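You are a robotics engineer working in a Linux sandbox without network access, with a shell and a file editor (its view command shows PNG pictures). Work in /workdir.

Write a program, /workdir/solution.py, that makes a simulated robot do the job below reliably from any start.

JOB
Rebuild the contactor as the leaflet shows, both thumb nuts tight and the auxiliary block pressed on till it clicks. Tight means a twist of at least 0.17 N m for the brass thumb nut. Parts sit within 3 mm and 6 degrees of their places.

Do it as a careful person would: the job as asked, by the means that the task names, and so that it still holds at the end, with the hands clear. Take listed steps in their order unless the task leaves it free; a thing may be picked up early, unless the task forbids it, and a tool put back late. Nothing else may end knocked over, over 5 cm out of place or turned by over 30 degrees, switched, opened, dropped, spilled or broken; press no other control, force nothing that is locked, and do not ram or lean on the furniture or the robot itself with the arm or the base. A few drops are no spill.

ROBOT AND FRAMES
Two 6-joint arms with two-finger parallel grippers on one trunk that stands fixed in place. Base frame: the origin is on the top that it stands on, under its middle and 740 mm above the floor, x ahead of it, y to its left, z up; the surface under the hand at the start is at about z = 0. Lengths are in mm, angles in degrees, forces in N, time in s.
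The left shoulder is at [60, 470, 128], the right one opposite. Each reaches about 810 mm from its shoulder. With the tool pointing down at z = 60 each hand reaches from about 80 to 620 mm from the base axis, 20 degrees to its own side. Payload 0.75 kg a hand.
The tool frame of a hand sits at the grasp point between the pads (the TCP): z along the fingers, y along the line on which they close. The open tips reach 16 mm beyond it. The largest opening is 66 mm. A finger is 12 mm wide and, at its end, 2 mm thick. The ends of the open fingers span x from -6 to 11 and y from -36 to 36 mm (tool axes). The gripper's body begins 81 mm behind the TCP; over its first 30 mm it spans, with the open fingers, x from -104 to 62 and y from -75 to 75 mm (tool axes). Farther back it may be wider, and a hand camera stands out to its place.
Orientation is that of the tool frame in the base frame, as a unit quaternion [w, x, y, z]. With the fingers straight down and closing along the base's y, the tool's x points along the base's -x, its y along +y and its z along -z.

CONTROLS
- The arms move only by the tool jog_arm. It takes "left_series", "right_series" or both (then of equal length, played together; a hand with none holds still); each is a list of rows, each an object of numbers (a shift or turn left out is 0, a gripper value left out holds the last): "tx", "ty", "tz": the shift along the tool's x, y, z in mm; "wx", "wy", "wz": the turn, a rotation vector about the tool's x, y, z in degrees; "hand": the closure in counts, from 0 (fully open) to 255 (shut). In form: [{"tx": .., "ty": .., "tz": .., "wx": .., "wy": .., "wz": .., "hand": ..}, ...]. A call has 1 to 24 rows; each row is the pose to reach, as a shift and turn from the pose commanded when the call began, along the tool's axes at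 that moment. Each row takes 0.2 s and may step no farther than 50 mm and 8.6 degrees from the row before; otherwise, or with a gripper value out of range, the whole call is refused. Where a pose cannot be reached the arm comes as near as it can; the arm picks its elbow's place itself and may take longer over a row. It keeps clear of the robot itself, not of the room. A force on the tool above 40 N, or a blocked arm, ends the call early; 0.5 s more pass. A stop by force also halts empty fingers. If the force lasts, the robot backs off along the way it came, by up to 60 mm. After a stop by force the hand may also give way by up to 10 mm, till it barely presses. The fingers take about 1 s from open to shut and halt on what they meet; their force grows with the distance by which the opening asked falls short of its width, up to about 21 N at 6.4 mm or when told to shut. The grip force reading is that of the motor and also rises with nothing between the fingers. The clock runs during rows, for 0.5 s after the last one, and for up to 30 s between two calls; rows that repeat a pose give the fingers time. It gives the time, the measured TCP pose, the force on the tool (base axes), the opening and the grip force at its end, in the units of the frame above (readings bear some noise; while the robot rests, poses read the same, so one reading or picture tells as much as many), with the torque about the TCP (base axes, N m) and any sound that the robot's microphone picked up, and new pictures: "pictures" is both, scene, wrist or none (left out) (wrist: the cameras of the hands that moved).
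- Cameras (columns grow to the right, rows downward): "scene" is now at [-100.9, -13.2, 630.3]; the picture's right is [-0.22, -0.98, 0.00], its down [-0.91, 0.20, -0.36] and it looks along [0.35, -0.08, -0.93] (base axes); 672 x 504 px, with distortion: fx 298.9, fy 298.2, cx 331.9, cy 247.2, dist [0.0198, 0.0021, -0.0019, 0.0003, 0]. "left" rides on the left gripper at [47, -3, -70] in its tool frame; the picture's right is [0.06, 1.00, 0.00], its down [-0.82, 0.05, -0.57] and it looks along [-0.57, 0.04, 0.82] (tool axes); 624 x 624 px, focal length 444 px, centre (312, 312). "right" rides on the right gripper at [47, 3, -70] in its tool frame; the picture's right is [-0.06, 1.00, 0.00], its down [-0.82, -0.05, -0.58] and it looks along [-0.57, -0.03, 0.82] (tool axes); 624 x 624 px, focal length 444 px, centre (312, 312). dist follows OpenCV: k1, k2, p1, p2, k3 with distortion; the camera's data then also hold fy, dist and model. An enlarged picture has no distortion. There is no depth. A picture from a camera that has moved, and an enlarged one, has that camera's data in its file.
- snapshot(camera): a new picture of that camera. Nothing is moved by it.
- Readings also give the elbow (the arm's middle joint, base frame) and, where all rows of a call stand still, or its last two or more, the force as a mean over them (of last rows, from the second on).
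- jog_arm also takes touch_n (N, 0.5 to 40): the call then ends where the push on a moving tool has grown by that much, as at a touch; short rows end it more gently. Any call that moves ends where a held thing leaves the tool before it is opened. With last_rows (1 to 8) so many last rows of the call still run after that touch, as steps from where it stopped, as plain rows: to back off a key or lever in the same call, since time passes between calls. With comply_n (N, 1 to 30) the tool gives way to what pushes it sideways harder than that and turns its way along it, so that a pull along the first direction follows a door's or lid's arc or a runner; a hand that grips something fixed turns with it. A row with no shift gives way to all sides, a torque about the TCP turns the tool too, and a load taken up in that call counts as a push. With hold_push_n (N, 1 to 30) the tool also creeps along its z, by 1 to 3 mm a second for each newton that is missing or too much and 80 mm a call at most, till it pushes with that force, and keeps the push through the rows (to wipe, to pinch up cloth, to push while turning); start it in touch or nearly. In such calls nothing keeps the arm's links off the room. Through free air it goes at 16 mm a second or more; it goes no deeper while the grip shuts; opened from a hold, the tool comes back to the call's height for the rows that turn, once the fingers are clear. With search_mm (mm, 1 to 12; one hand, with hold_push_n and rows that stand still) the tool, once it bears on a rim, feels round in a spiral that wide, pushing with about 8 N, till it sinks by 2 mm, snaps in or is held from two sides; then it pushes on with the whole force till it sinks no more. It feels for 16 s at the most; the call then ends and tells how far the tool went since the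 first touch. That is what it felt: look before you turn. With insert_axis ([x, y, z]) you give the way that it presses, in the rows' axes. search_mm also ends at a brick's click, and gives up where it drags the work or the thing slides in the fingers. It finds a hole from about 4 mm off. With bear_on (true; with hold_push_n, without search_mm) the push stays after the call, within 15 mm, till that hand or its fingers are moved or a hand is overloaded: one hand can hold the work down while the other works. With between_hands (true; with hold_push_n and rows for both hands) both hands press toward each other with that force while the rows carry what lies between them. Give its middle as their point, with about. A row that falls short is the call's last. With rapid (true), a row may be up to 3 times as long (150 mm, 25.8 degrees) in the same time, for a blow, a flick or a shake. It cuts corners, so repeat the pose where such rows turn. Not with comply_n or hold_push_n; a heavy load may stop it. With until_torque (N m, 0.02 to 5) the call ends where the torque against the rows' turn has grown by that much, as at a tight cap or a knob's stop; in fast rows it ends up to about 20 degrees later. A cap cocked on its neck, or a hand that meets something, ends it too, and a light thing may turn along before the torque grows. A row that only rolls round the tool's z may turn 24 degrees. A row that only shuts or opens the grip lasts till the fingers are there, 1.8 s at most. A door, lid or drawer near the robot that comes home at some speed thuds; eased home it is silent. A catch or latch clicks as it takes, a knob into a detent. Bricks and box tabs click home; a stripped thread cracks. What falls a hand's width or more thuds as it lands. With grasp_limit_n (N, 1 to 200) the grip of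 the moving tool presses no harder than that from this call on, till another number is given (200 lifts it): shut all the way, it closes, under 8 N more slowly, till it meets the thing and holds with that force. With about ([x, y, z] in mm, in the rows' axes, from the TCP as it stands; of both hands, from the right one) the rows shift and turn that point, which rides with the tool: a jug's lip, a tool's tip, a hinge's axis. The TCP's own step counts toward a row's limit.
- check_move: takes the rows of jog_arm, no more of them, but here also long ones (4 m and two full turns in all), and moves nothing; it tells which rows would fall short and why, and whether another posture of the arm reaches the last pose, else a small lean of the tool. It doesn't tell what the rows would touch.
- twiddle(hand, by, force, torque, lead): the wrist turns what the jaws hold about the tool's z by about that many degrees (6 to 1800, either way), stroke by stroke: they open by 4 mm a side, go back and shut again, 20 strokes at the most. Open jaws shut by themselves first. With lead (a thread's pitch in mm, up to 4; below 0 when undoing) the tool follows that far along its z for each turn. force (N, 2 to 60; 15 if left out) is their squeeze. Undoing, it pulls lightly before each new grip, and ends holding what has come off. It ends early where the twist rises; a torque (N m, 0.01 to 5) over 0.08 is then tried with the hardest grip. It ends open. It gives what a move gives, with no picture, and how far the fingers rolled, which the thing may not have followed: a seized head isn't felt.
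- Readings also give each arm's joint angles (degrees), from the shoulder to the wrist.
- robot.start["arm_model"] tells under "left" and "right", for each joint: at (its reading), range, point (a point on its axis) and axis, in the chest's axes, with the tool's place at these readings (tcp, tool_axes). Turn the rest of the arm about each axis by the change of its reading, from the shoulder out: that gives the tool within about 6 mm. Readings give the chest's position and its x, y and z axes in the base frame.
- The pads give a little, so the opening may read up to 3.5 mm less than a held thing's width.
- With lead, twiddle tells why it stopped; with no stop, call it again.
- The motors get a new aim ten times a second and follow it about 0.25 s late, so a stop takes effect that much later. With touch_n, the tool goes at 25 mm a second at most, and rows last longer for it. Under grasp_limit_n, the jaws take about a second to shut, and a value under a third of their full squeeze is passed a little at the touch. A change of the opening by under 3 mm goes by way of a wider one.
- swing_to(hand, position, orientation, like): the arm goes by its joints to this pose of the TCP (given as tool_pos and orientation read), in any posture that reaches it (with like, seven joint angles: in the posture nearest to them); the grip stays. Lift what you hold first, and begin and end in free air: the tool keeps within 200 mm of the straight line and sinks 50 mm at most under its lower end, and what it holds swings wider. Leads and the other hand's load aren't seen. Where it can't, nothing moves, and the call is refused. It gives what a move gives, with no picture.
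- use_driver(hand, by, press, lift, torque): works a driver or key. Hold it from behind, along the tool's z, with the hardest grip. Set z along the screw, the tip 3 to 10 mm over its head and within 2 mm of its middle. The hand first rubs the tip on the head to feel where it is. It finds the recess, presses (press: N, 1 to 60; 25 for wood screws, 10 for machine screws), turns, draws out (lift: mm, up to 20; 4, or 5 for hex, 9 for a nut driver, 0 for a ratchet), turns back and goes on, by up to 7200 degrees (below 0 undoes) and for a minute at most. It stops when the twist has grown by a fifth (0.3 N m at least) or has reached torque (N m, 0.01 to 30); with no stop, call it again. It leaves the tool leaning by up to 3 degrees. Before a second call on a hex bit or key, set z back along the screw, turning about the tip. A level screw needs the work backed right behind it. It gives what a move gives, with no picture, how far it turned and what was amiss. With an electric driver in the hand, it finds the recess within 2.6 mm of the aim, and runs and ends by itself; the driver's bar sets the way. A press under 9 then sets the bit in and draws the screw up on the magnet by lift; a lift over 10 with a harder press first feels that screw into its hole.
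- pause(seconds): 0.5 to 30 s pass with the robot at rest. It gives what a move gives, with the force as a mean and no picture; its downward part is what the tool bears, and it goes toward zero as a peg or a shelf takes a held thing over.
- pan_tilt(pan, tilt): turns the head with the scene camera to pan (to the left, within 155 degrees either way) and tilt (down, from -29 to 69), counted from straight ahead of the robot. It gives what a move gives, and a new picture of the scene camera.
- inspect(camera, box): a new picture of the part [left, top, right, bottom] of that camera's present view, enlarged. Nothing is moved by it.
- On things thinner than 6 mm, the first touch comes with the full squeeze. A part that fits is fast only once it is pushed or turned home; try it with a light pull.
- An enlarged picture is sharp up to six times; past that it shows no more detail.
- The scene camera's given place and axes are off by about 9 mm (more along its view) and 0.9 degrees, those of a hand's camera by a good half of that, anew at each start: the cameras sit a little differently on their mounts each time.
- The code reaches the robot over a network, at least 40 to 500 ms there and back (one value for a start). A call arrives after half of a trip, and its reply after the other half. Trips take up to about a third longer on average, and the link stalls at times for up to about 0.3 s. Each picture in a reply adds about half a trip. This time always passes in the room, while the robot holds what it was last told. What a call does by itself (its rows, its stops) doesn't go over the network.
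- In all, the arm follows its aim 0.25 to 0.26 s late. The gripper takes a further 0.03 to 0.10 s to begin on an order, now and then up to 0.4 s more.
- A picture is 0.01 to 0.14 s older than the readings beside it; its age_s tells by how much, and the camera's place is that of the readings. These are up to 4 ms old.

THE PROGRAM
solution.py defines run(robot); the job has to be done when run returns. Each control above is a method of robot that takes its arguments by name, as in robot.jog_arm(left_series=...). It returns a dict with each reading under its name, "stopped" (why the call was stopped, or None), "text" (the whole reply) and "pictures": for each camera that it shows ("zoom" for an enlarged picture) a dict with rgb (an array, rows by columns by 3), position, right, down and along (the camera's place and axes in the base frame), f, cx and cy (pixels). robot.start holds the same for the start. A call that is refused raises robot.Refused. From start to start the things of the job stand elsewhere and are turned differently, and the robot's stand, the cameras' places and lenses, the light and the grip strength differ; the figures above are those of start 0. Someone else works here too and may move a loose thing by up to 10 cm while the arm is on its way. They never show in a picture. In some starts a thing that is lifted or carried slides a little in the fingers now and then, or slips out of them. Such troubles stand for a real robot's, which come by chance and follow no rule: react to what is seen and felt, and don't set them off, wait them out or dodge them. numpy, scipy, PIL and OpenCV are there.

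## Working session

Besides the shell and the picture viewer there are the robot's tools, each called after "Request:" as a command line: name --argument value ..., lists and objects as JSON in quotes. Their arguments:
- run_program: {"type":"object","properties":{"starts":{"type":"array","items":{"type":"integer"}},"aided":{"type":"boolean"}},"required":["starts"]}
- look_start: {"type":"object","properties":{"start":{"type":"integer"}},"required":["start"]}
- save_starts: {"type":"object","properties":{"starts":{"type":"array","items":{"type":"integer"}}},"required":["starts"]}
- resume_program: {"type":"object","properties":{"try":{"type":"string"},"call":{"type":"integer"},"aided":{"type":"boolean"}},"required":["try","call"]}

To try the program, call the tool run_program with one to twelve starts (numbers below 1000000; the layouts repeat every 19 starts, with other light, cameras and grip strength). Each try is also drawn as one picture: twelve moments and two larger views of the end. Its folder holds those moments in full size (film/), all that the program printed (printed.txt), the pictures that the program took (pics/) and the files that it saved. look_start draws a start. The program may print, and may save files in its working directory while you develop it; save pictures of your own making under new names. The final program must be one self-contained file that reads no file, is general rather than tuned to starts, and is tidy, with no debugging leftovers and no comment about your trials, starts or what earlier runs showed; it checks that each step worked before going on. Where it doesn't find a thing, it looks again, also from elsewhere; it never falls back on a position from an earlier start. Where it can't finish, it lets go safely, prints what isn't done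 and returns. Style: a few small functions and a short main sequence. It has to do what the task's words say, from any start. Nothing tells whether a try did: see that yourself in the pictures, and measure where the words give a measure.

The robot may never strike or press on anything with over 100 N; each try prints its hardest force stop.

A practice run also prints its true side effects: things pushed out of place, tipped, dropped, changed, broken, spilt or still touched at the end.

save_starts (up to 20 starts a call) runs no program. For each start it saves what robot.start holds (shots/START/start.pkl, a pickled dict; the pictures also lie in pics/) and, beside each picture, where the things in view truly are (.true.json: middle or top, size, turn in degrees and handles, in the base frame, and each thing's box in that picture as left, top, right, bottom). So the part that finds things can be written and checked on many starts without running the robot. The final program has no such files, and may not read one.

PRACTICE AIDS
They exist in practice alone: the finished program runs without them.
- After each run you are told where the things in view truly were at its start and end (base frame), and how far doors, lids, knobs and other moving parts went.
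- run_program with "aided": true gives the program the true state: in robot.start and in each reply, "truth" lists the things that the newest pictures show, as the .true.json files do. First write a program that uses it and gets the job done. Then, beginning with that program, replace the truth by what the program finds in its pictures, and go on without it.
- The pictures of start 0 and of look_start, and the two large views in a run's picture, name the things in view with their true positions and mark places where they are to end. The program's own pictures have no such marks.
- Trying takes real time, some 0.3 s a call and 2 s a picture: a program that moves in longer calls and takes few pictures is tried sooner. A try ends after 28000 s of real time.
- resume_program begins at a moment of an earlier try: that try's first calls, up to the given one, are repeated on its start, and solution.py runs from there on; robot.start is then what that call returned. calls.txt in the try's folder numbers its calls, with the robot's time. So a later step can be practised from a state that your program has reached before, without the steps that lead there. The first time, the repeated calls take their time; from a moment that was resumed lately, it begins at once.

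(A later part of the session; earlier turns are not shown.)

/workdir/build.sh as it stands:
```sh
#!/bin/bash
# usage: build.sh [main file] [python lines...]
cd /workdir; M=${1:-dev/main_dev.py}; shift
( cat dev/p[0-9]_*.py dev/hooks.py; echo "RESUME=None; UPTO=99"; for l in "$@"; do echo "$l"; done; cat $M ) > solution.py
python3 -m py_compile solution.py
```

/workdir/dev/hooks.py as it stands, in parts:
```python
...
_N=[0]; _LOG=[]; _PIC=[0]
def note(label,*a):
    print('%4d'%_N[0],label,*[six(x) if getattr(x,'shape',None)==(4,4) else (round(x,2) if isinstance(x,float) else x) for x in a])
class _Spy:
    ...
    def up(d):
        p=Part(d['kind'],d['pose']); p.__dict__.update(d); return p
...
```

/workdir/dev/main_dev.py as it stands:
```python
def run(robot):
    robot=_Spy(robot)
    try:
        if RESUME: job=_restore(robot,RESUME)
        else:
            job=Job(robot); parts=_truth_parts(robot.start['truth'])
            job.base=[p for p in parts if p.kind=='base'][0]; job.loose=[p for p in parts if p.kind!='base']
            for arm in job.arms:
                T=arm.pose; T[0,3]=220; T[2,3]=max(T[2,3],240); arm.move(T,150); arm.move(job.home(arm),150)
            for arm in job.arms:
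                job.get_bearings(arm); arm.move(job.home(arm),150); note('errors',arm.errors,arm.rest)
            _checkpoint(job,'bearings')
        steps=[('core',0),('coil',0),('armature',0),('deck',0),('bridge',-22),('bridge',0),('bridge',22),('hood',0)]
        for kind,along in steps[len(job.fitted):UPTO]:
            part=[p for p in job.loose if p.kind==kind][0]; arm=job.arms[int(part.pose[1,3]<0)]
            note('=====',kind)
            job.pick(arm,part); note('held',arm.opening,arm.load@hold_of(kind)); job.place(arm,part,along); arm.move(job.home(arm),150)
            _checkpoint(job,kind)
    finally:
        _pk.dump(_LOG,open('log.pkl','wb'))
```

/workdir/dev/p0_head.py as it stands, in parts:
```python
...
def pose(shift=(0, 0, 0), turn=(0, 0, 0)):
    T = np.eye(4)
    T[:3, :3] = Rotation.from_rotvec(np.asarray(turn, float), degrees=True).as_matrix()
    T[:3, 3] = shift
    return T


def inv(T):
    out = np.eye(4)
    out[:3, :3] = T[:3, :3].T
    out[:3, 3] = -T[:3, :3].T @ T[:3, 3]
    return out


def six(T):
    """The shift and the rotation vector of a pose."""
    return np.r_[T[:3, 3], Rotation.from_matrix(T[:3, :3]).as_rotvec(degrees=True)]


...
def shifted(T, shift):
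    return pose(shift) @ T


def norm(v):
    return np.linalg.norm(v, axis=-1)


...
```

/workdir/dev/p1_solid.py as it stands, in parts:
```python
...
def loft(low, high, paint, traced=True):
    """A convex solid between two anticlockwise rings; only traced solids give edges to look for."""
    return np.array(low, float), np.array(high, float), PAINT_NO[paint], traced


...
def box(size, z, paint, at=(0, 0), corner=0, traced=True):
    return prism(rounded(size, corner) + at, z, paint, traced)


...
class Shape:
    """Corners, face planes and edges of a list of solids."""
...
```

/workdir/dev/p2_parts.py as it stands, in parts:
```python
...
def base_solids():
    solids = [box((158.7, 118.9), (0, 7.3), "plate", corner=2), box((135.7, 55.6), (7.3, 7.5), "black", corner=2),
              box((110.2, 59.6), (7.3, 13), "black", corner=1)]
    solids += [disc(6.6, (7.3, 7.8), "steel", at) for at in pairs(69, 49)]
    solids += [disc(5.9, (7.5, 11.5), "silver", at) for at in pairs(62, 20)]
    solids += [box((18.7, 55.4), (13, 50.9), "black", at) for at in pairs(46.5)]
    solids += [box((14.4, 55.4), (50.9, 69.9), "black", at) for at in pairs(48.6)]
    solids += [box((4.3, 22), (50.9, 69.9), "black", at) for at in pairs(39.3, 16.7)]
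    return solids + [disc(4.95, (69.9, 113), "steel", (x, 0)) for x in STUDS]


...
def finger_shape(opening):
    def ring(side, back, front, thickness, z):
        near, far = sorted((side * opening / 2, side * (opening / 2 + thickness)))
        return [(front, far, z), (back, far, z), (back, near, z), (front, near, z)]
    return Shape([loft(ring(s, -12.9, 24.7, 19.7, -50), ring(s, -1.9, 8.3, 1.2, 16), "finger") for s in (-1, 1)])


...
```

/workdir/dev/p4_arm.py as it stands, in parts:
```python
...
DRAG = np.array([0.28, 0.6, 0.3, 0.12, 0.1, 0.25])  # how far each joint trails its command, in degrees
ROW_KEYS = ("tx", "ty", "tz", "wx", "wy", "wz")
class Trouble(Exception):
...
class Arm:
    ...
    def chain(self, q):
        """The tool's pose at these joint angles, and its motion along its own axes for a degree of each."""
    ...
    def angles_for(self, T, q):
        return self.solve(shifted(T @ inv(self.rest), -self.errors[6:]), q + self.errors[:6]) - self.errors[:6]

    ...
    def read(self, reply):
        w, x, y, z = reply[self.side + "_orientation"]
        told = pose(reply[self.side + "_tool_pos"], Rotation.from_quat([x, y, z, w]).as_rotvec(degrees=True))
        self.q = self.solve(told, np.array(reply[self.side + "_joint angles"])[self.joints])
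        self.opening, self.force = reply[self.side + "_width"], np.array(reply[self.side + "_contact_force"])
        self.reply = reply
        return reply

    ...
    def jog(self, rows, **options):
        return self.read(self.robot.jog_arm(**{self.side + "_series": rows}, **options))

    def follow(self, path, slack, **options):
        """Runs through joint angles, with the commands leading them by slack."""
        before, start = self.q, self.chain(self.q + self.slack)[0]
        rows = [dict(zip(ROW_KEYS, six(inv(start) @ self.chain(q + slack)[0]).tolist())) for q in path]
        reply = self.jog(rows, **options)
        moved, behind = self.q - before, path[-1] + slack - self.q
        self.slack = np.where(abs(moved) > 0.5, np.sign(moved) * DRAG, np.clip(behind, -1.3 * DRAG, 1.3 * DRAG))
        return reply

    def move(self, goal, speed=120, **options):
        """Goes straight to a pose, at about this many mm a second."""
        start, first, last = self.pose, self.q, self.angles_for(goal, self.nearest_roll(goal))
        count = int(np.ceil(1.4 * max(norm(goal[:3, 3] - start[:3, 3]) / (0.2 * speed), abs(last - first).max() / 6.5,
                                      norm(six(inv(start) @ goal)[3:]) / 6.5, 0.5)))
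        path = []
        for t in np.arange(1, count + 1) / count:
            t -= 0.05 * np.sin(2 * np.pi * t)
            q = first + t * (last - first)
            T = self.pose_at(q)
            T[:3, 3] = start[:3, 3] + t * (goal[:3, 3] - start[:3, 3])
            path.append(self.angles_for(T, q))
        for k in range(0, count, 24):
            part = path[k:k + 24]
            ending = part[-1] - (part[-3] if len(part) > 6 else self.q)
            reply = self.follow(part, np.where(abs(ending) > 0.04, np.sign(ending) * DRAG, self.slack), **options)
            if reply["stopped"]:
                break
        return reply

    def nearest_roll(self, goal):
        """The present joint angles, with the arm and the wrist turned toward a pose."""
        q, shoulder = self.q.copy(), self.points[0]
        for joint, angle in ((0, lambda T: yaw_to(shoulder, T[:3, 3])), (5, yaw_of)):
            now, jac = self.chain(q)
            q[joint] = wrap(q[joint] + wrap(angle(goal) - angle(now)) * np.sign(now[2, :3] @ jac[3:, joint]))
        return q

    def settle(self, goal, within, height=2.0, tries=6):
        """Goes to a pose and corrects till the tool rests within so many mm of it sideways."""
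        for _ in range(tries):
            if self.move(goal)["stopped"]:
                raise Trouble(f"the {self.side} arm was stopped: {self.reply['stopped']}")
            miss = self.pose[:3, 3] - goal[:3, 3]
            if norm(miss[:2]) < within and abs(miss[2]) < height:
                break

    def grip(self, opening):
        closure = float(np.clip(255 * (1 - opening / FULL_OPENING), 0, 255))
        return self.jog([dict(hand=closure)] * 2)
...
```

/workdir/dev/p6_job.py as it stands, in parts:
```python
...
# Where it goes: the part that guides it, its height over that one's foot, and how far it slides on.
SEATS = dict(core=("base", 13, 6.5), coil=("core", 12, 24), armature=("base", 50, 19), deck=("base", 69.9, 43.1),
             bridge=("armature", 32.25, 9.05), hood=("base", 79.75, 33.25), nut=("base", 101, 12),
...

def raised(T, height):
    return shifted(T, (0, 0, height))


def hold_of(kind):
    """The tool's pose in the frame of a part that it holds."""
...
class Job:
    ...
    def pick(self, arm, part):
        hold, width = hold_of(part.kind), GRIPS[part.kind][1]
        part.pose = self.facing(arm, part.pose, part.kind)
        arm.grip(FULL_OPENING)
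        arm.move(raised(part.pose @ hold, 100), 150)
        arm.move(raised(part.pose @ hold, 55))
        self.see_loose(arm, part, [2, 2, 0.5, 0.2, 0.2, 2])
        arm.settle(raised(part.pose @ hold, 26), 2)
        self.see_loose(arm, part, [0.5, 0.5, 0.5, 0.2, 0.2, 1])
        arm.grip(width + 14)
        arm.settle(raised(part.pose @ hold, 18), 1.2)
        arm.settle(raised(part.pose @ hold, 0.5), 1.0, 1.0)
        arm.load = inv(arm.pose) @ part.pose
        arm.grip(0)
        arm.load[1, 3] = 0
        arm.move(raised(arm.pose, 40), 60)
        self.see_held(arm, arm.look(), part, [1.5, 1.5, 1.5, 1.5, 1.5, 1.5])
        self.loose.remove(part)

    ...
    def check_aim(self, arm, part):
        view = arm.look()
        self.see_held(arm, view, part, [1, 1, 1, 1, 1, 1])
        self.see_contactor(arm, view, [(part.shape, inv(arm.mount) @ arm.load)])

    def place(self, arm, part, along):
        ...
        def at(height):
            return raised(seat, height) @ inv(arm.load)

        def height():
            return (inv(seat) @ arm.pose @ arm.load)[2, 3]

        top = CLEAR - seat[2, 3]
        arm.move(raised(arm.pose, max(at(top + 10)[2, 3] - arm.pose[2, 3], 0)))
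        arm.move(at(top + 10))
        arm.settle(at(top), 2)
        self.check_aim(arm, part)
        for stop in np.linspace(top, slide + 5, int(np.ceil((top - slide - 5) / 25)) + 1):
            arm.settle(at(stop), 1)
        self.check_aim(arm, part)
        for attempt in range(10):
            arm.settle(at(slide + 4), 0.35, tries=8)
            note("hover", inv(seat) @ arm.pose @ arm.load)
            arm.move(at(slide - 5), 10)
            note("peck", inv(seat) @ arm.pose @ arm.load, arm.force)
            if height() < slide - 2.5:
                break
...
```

```bash
cd /workdir; python3 - <<'EOF'
s=open('dev/p4_arm.py').read()
a=s.index('    def follow('); b=s.index('    def move(')
s=s[:a]+'''    def follow(self, path, slack, **options):
        """Runs through joint angles, with the commands leading them by slack."""
        start = self.chain(self.q + self.slack)[0]
        rows = [dict(zip(ROW_KEYS, six(inv(start) @ self.chain(q + slack)[0]).tolist())) for q in path]
        reply = self.jog(rows, **options)
        self.slack = np.zeros(6) if reply["stopped"] else path[-1] + slack - self.q
        return reply

'''+s[b:]
a=s.index('        for k in range(0, count, 24):'); b=s.index('    def nearest_roll')
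s=s[:a]+'''        for k in range(0, count, 24):
            part, before = path[k:k + 24], self.q
            ending = part[-1] - (part[-4] if len(part) > 6 else before)
            slack = np.where(abs(ending) > 0.3, np.sign(ending) * DRAG, self.slack)
            if self.follow(part, slack, **options)["stopped"]:
                break
            self.slack = np.where(abs(self.q - before) > 2, slack, self.slack)
        return self.reply

    def sink(self, goal, preload=5):
        """Lowers the tool to a pose in small steps and steers at each. False if something holds it up."""
        lag, stalls = -3, 0
        down = np.sign(self.angles_for(raised(self.pose, -1), self.q) - self.q) * (0, 1, 1, 0, 0, 0)
        slack = np.where(down * self.slack < abs(down) * DRAG, down * DRAG, self.slack)
        while (above := self.pose[2, 3] - goal[2, 3]) > 0.6 and stalls < 4:
            step = np.clip(min(np.clip(above / 4, 1.5, 6), preload - lag), 0, None)
            aim = self.angles_for(raised(goal, above), self.q)
            lower = self.angles_for(raised(goal, above - step), aim) - aim
            if self.follow([self.q + 0.6 * (aim - self.q) + lower], slack)["stopped"]:
                return False
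            sunk = above - (self.pose[2, 3] - goal[2, 3])
            lag = 0 if sunk > max(0.7 * step, 1) else lag + step - sunk
            slack, stalls = self.slack, stalls + (step < 0.5)
            note("  sink", inv(goal) @ self.pose, lag, self.force)
        return above <= 0.6

'''+s[b:]
open('dev/p4_arm.py','w').write(s)
s=open('dev/p6_job.py').read()
s=s.replace('''def raised(T, height):
    return shifted(T, (0, 0, height))


''','')
s=s.replace('armature=("base", 50, 19)','armature=("base", 53, 16.5)')
s=s.replace('''        arm.settle(raised(part.pose @ hold, 18), 1.2)
        arm.settle(raised(part.pose @ hold, 0.5), 1.0, 1.0)
''','''        arm.sink(raised(part.pose @ hold, 0.5))
''')
a=s.index('        for stop in np.linspace'); b=s.index('        self.check_aim(arm, part)\n        note("seen", inv(seat) @ arm.pose @ arm.load)\n        part.pose')
s=s[:a]+'''        if top > slide + 20:
            arm.sink(at(slide + 10))
            self.check_aim(arm, part)
        for attempt in range(8):
            if arm.sink(at(slide - 3.5)):
                break
            self.check_aim(arm, part)
            note("held up", inv(seat) @ arm.pose @ arm.load)
            if height() < slide - 2.5:
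                break
            arm.move(at(slide + 8), 30)
        else:
            raise Trouble("it would not go in")
        arm.sink(at(-3))
'''+s[b:]
s=s.replace('''        arm.move(at(top + 10))
''','''        if part.kind in ("deck", "hood"):
            arm.settle(shifted(at(top), 50 * seat[:3, 1]), 2)
            self.check_aim(arm, part)
        else:
            arm.move(at(top + 10))
''')
open('dev/p6_job.py','w').write(s)
s=open('dev/p0_head.py').read()
s=s.replace('''def norm(v):''','''def raised(T, height):
    return shifted(T, (0, 0, height))


def norm(v):''')
open('dev/p0_head.py','w').write(s)
s=open('dev/p2_parts.py').read()
s=s.replace('''    return Shape([loft(ring(s, -12.9, 24.7, 19.7, -50), ring(s, -1.9, 8.3, 1.2, 16), "finger") for s in (-1, 1)])''','''    blades = [loft(ring(s, -12.9, 24.7, 19.7, -50), ring(s, -1.9, 8.3, 1.2, 16), "finger") for s in (-1, 1)]
    return Shape(blades + [box((44, 60), (-62, -41), "finger", at, traced=False) + () for at in
                           ((5, -opening / 2 - 44), (5, opening / 2 + 44))])''').replace(' + () for',' for')
s=s.replace("(13, 50.9)","(13, 53.5)").replace("(50.9, 69.9)","(53.5, 69.9)")
open('dev/p2_parts.py','w').write(s)
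s=open('dev/hooks.py').read()
s+='''
def _zoom(job,P,size=130):
    p=job.robot._r.snapshot(camera='scene')['pictures']['scene']; _N[0]+=1
    d=np.array(P)-p['position']; z=d@p['along']; c=np.array([p['cx']+p['f']*(d@p['right'])/z,p['cy']+p['f']*(d@p['down'])/z])
    return job.robot.inspect(camera='scene',box=[int(c[0]-size/2),int(c[1]-size*.375),int(c[0]+size/2),int(c[1]+size*.375)])
'''
open('dev/hooks.py','w').write(s)
s=open('dev/p6_job.py').read()
s=s.replace('''        for attempt in range(8):
''','''        if part.kind in ("deck", "hood"): _zoom(self, seat[:3, 3])
        for attempt in range(8):
''')
open('dev/p6_job.py','w').write(s)
EOF
./build.sh dev/main_dev.py "RESUME='/workdir/runs/008_start1/cp_0208.pkl'"; tail -3 runs/008_start1/calls.txt
```

```text
206 263.2 s jog_arm
207 264.0 s jog_arm
208 267.6 s jog_arm
```

Request:
resume_program --try "008_start1" --call 208 --aided true

```text
start 1: the program ran to its end; ended at 590 s after 300 calls; force stops 1, the hardest at 40 N; side effects: none; picture: runs/010_start1/film.png
truly, at the start (base frame, mm): contactor base middle [142.0, -1.0, 57.0], turned -71.0 degrees; iron core middle [-7.0, 213.0, 28.0], turned -86.0 degrees; yellow coil middle [65.0, 204.0, 21.0], turned -100.0 degrees; red armature middle [141.0, 215.0, 31.0], turned -96.0 degrees; brown contact deck middle [32.0, -191.0, 16.0], turned -106.0 degrees; grey arc hood middle [117.0, -220.0, 25.0], turned -113.0 degrees; copper contact bridge middle [-4.0, 309.0, 15.0], turned -87.0 degrees; copper contact bridge middle [68.0, 307.0, 15.0], turned -104.0 degrees; copper contact bridge middle [140.0, 305.0, 15.0], turned -83.0 degrees; brass thumb nut middle [-3.0, -287.0, 18.0], turned -109.0 degrees; brass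 thumb nut middle [56.0, -307.0, 18.0], turned -109.0 degrees; white auxiliary block middle [134.0, -325.0, 27.0], turned -101.0 degrees; contactor leaflet middle [372.0, 110.0, 133.0], turned -89.0 degrees; magnet board middle [66.0, 259.0, 5.0], turned -92.0 degrees; housing board middle [86.0, -243.0, 9.0], turned -109.0 degrees
truly, at the end (base frame, mm): contactor base middle [125.0, -20.0, 57.0], turned -71.0 degrees; iron core middle [125.0, -19.0, 31.0], turned -71.0 degrees; yellow coil middle [124.0, -19.0, 36.0], turned -71.0 degrees; red armature middle [142.0, -14.0, 67.0], turned -71.0 degrees; brown contact deck middle [31.0, -189.0, 16.0], turned -106.0 degrees; grey arc hood middle [226.0, 13.0, 16.0], turned -58.0 degrees; copper contact bridge middle [236.0, 48.0, 6.0], turned -103.0 degrees; copper contact bridge middle [60.0, 309.0, 15.0], turned -104.0 degrees; copper contact bridge middle [258.0, 55.0, 5.0], turned -64.0 degrees; brass thumb nut middle [-3.0, -287.0, 18.0], turned -109.0 degrees; brass thumb nut middle [56.0, -307.0, 18.0], turned -109.0 degrees; white auxiliary block middle [134.0, -325.0, 27.0], turned -101.0 degrees; housing board middle [86.0, -243.0, 9.0], turned -109.0 degrees; magnet board middle [66.0, 259.0, 5.0], turned -92.0 degrees; contactor leaflet middle [372.0, 110.0, 133.0], turned -89.0 degrees
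7 -3.77 -0.35  0.45 -0.33] 0 [1.1 1.3 4.9]
 476   sink [-0.57  1.16 -3.47 -0.32  0.29 -0.49] 1.2 [-0.4  1.7  6.6]
 477   sink [-0.5   1.18 -3.51  0.03 -0.22 -0.34] 2.74 [0.9 2.7 9.8]
 478   sink [-0.41  1.21 -3.5  -0.04 -0.32 -0.18] 4.24 [-0.2 -1.1  4.5]
 479   sink [-0.4   1.21 -3.5  -0.04 -0.32 -0.09] 5.0 [0.6 1.2 7.3]
 480   sink [-0.4   1.21 -3.5  -0.04 -0.32 -0.09] 5.0 [-1.7 -3.5  3.8]
 481   sink [-0.31  1.24 -3.5  -0.04 -0.32 -0.09] 5.0 [-1.4 -3.5  4.1]
 482   sink [-0.36  1.12 -3.39 -0.16 -0.1  -0.09] 4.88 [-1.7 -5.2  4.5]
 483   sink [-0.26  1.14 -3.38 -0.26 -0.03  0.24] 4.99 [-2.4 -4.1  4.7]
 484    fit hood 0.67 [-0.02 -0.06  0.05 -0.28  0.17  0.07] sd [0.03 0.05 0.03 0.18 0.04 0.02] 0.2s
 484    fit base 0.91 [ 1.12  1.92 -0.5  -0.28 -0.04 -0.15] sd [0.94 0.28 0.85 0.06 0.28 0.14] 0.5s
 484 held up [-1.3  -3.79 33.65 -0.19  0.15 -0.02]
 486   sink [ 1.91 -3.98 -3.83  0.14  0.76  0.03] 0 [-0.3  0.4  0.5]
 487   sink [ 1.75 -2.69  1.28 -0.18  0.7   0.01] 0 [0.3 2.1 0.2]
 488   sink [  2.    -2.47 -24.18  -0.06   0.47  -0.03] 0 [1.2 1.9 0.6]
 489   sink [  0.74  -1.34 -20.9   -0.     0.15  -0.04] 1.71 [-1.   0.5  1.3]
 490   sink [  0.44  -0.56 -18.41  -0.07   0.05   0.02] 0 [1.3 0.3 1. ]
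 491   sink [ -0.08  -0.43 -13.1   -0.07   0.05  -0.  ] 0 [0.5 0.5 0. ]
 492   sink [-0.11 -0.16 -9.4  -0.05 -0.11 -0.02] 0 [0.2 1.  0.5]
 493   sink [-0.52  0.05 -7.61  0.05 -0.18 -0.03] 0 [0.4 0.4 1.5]
 494   sink [-0.69 -0.41 -6.61  0.08 -0.34  0.06] 0.91 [2.  3.2 4.8]
 495   sink [-0.66 -0.51 -6.51  0.08 -0.34  0.06] 2.46 [2.5 3.4 8.4]
 496   sink [-0.67 -0.51 -6.51  0.08 -0.34  0.22] 4.08 [0.9 0.8 5.3]
 497   sink [-0.57 -0.48 -6.51  0.08 -0.34  0.22] 5.0 [1.6 3.1 8.9]
 498   sink [ 0.31 -0.62 -6.29  0.11 -0.09  0.22] 4.79 [ 0.  -1.4  4.9]
 499   sink [ 0.41 -0.59 -6.29  0.02 -0.02  0.22] 4.99 [1.6 0.7 6. ]
 500   sink [ 0.41 -0.59 -6.29  0.02 -0.02  0.22] 5.0 [1.1 0.2 6.7]
 501   sink [ 0.41 -0.59 -6.29  0.02 -0.02  0.22] 5.0 [ 0.5 -0.1  7.1]
 502    fit hood 0.68 [ 0.07 -0.04  0.18 -0.05 -0.14 -0.07] sd [0.03 0.05 0.03 0.16 0.04 0.02] 0.2s
 502    fit base 0.37 [ 1.12 -3.97 -2.87  0.08 -0.32  0.27] sd [0.28 0.33 0.16 0.18 0.13 0.08] 0.6s
 502 seen [ 0.44  0.46  3.48 -0.03 -0.12 -0.29]
 507    fit base 0.11 [ 2.29  4.21 -1.58  0.45 -0.09  0.28] sd [0.44 0.08 0.19 0.05 0.25 0.09] 0.5s
 507    fit hood 0.35 [-1.62 -3.9  -0.82  0.31 -0.04 -0.19] sd [0.17 0.22 0.3  0.53 0.47 0.12] 0.2s
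 507 seated [-1.2  -3.44  2.66  0.28 -0.16 -0.48] 0.35
 508 CHECKPOINT hood
```

```bash
cd /workdir; ls; ls dev runs; wc -l dev/*.py; cat build.sh
```

```text
__pycache__
build.sh
dev
mont.py
pics
runs
shots
solution.py
start0
dev:
__pycache__
ba.pkl
ba.py
ba2.pkl
ex.py
hooks.py
kinfit.py
main_dev.py
main_x1.py
models0.py
p0_head.py
p1_solid.py
p2_parts.py
p3_vision.py
p4_arm.py
p6_job.py
tools.py

runs:
002_start3
003_start3
004_start1
004_start3
004_start9
005_start3
006_start1
006_start9
007_start1
008_start1
009_start1
009_start9
010_start1
   75 dev/ba.py
   84 dev/ex.py
   61 dev/hooks.py
   39 dev/kinfit.py
   20 dev/main_dev.py
   25 dev/main_x1.py
   60 dev/models0.py
   69 dev/p0_head.py
   82 dev/p1_solid.py
   83 dev/p2_parts.py
  218 dev/p3_vision.py
  170 dev/p4_arm.py
  162 dev/p6_job.py
   30 dev/tools.py
 1178 total
#!/bin/bash
# usage: build.sh [main file] [python lines...]
cd /workdir; M=${1:-dev/main_dev.py}; shift
( cat dev/p[0-9]_*.py dev/hooks.py; echo "RESUME=None; UPTO=99"; for l in "$@"; do echo "$l"; done; cat $M ) > solution.py
python3 -m py_compile solution.py
```

```bash
cd /workdir; cat dev/p0_head.py dev/p1_solid.py dev/p2_parts.py
```

```text
import cv2
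import numpy as np
from scipy.spatial.transform import Rotation

# ---------------------------------------------------------------- poses (4 x 4, mm and degrees)


def pose(shift=(0, 0, 0), turn=(0, 0, 0)):
    T = np.eye(4)
    T[:3, :3] = Rotation.from_rotvec(np.asarray(turn, float), degrees=True).as_matrix()
    T[:3, 3] = shift
    return T


def inv(T):
    out = np.eye(4)
    out[:3, :3] = T[:3, :3].T
    out[:3, 3] = -T[:3, :3].T @ T[:3, 3]
    return out


def six(T):
    """The shift and the rotation vector of a pose."""
    return np.r_[T[:3, 3], Rotation.from_matrix(T[:3, :3]).as_rotvec(degrees=True)]


def carry(T, points):
    return np.asarray(points, float) @ T[:3, :3].T + T[:3, 3]


def adjoint(T):
    """Takes a small shift and turn from a frame at T over to the frame that T is given in."""
    R, out = T[:3, :3], np.zeros((6, 6))
    out[:3, :3] = out[3:, 3:] = R
    out[:3, 3:] = np.radians(np.cross(T[:3, 3], R.T).T)
    return out


def shifted(T, shift):
    return pose(shift) @ T


def raised(T, height):
    return shifted(T, (0, 0, height))


def norm(v):
    return np.linalg.norm(v, axis=-1)


def unit(v):
    return v / (norm(v)[..., None] + 1e-9)


def yaw_of(T):
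    return np.degrees(np.arctan2(T[1, 0], T[0, 0]))


def yaw_to(start, end):
    return np.degrees(np.arctan2(end[1] - start[1], end[0] - start[0]))


def tilt_of(T):
    return np.degrees(np.arccos(np.clip(T[2, 2], -1, 1)))


def wrap(angle, period=360):
    return (angle + period / 2) % period - period / 2


# ---------------------------------------------------------------- shapes, made of convex solids

PAINT = dict(unknown=(128, 128, 128), mat=(105, 150, 115), wood=(215, 185, 130), black=(28, 27, 25),
             plate=(160, 158, 150), steel=(140, 138, 128), iron=(135, 135, 128), copper=(185, 100, 45),
             silver=(215, 212, 205), beige=(160, 155, 128), tape=(140, 105, 25), brass=(185, 140, 50),
             red=(170, 45, 40), brown=(135, 88, 68), grey=(175, 175, 165), white=(195, 190, 175),
             blue=(70, 100, 180), hole=(45, 38, 28), finger=(28, 28, 25))
PAINT_NO = {name: k for k, name in enumerate(PAINT)}
DARK = [PAINT_NO["black"], PAINT_NO["finger"]]
CHROMA = np.float32([1, 1.5, 1.5])


def lab(rgb):
    return cv2.cvtColor(np.asarray(rgb, np.float32) / 255, cv2.COLOR_RGB2Lab) * CHROMA


PAINT_LAB = lab([list(PAINT.values())])[0]


def loft(low, high, paint, traced=True):
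    """A convex solid between two anticlockwise rings; only traced solids give edges to look for."""
    return np.array(low, float), np.array(high, float), PAINT_NO[paint], traced


def prism(ring, z, paint, traced=True):
    return loft(*[np.c_[ring, np.full(len(ring), height)] for height in z], paint, traced)


def rounded(size, corner):
    signs, angles = ((1, 1), (-1, 1), (-1, -1), (1, -1)), (0, 30, 60, 90) if corner else (0,)
    turns = [(sign, np.radians(90 * k + t)) for k, sign in enumerate(signs) for t in angles]
    return np.array([(np.array(size) / 2 - corner) * sign + corner * np.array([np.cos(t), np.sin(t)])
                     for sign, t in turns])


def box(size, z, paint, at=(0, 0), corner=0, traced=True):
    return prism(rounded(size, corner) + at, z, paint, traced)


def disc(width, z, paint, at=(0, 0), sides=16, traced=True):
    t = np.arange(sides) * 2 * np.pi / sides
    return prism(at + np.c_[np.cos(t), np.sin(t)] * width / (1 + np.cos(np.pi / sides)), z, paint, traced)


def frame(size, window, z, paint, corner=0, traced=True):
    """A box with a rectangular window through it."""
    (a, _), (c, d), ring = size, window, rounded(size, corner)
    side = np.vstack([ring[:len(ring) // 2], [(-a / 2, d / 2), (a / 2, d / 2)]])
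    return ([prism(s * side, z, paint, traced) for s in (-1, 1)]
            + [box(((a - c) / 2, d), z, paint, (s * (a + c) / 4, 0), traced=traced) for s in (-1, 1)])


def pairs(x, y=0):
    return sorted({(a * x, b * y) for a in (-1, 1) for b in (-1, 1)})


class Shape:
    """Corners, face planes and edges of a list of solids."""

    def __init__(self, solids):
        corners, planes, edges, paints, self.spans = [], [], [], [], []
        v = f = 0
        for low, high, paint, traced in solids:
            n = len(low)
            i, j = np.arange(n), (np.arange(n) + 1) % n
            normals = np.vstack([unit(np.cross(low[j] - low, high - low)), [0, 0, -1], [0, 0, 1]])
            planes.append(np.c_[normals, (normals * np.vstack([low, low[:1], high[:1]])).sum(1)])
            corners.append(np.vstack([low, high]))
            paints += [paint] * (n + 2)
            if traced:
                edges += [np.c_[v + i, v + j, f + i, np.full(n, f + n)],
                          np.c_[v + n + i, v + n + j, f + i, np.full(n, f + n + 1)],
                          np.c_[v + j, v + n + j, f + i, f + j]]
            self.spans.append((v, f, f + n + 2))
            v, f = v + 2 * n, f + n + 2
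        self.corners, self.planes = np.vstack(corners), np.vstack(planes)
        self.edges, self.paints = np.vstack(edges), np.array(paints)
        self.sharp = (self.planes[self.edges[:, 2], :3] * self.planes[self.edges[:, 3], :3]).sum(1) < 0.7
        self.low, self.high = self.corners.min(0), self.corners.max(0)
        self.middle = (self.low + self.high) / 2


# ---------------------------------------------------------------- the contactor's parts
# Each has its foot at z = 0 and its x along the contactor's length.

STUDS, POSTS = (-46, 46), (-22, 0, 22)


def base_solids():
    solids = [box((158.7, 118.9), (0, 7.3), "plate", corner=2), box((135.7, 55.6), (7.3, 7.5), "black", corner=2),
              box((110.2, 59.6), (7.3, 13), "black", corner=1)]
    solids += [disc(6.6, (7.3, 7.8), "steel", at) for at in pairs(69, 49)]
    solids += [disc(5.9, (7.5, 11.5), "silver", at) for at in pairs(62, 20)]
    solids += [box((18.7, 55.4), (13, 53.5), "black", at) for at in pairs(46.5)]
    solids += [box((14.4, 55.4), (53.5, 69.9), "black", at) for at in pairs(48.6)]
    solids += [box((4.3, 22), (53.5, 69.9), "black", at) for at in pairs(39.3, 16.7)]
    return solids + [disc(4.95, (69.9, 113), "steel", (x, 0)) for x in STUDS]


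def core_solids():
    solids = [box((65.8, 17.9), (0, 12), "iron"), box((13.9, 17.9), (12, 36), "iron")]
    solids += [box((8.9, 17.9), (12, 36), "iron", at) for at in pairs(28.45)]
    return solids + [box((2.4, 17.92), (35.5, 36.02), "copper", at) for at in pairs(28.45)]


def coil_solids():
    flange, window, lining = (45.05, 48.05), (15.25, 19.2), (17.2, 21.2)
    return (frame(flange, window, (0, 1.2), "beige", 2.5) + frame(flange, window, (20.5, 21.7), "beige", 2.5)
            + frame((42.7, 46), lining, (1.2, 20.5), "tape", 5) + frame(lining, window, (1.2, 20.5), "beige")
            + [disc(4.8, (21.7, 22.9), "brass", (15 * s, 18 * s)) for s in (-1, 1)])


def armature_solids():
    solids = [box((66, 17.75), (0, 9.5), "iron"), box((67.9, 22), (9.5, 15.75), "red", corner=0.8)]
    solids += [box((7, 9.9), (0.9, 15.3), "red", at) for at in pairs(37.45)]
    solids += [box((8.9, 12.9), (15.75, 32.25), "red", (x, 0)) for x in POSTS]
    return solids + [box((3.95, 7.9), (32.25, 41.3), "red", (x, 0)) for x in POSTS]


def deck_solids():
    solids = frame((111, 55.6), (55.2, 15.2), (0, 9.85), "brown", 2)
    solids += [disc(5.9, (9, 9.87), "hole", (x, 0)) for x in STUDS]
    for x, side in [(x, side) for x in POSTS for side in (-1, 1)]:
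        solids += [box((7.85, 7.85), (9.85, 11.8), "copper", (x, 13.55 * side)),
                   disc(5.6, (11.8, 11.95), "silver", (x, 13.55 * side)),
                   disc(4.7, (9.85, 12.2), "silver", (x, 24.9 * side))]
    return solids


def bridge_solids():
    return (frame((10.75, 33.85), (5.05, 9.15), (0, 8.7), "copper", 1.2)
            + [disc(6.3, (8.7, 8.8), "silver", at) for at in pairs(0, 12.55)])


def hood_solids():
    solids = [box((112, 43), (0, 21.25), "grey", corner=1.5)] + frame((28.6, 20.4), (24.5, 15.1), (21.25, 27.7), "grey")
    solids += [disc(6, (20, 21.27), "hole", (x, 0)) for x in STUDS]
    return solids + [box((1.5, 43.04), (4.5, 21.1), "hole", (x + k, 0)) for x in POSTS for k in (-4, 0, 4)]


def nut_solids():
    return [disc(23.4, (4.5, 14.5), "brass", sides=32), disc(22.4, (0, 4.5), "steel", sides=24),
            disc(5.4, (13.5, 14.52), "hole")]


def block_solids():
    return ([box((31.5, 41.4), (6.6, 24.75), "white", corner=1), box((31.5, 15.75), (24.75, 31.3), "black", corner=1),
             box((7, 7), (30, 31.4), "blue"), box((21, 13), (0, 6.6), "white", traced=False)]
            + [disc(5.2, (24.75, 26.35), "steel", at) for at in pairs(7.9, 14.4)])


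def finger_shape(opening):
    def ring(side, back, front, thickness, z):
        near, far = sorted((side * opening / 2, side * (opening / 2 + thickness)))
        return [(front, far, z), (back, far, z), (back, near, z), (front, near, z)]
    blades = [loft(ring(s, -12.9, 24.7, 19.7, -50), ring(s, -1.9, 8.3, 1.2, 16), "finger") for s in (-1, 1)]
    return Shape(blades + [box((44, 60), (-62, -41), "finger", at, traced=False) for at in
                           ((5, -opening / 2 - 44), (5, opening / 2 + 44))])


SHAPES = dict(base=Shape(base_solids()), core=Shape(core_solids()), coil=Shape(coil_solids()),
              armature=Shape(armature_solids()), deck=Shape(deck_solids()), bridge=Shape(bridge_solids()),
              hood=Shape(hood_solids()), nut=Shape(nut_solids()), block=Shape(block_solids()),
              board=Shape([box((198.7, 228.9), (0, 10), "wood", corner=1.5)]))
```

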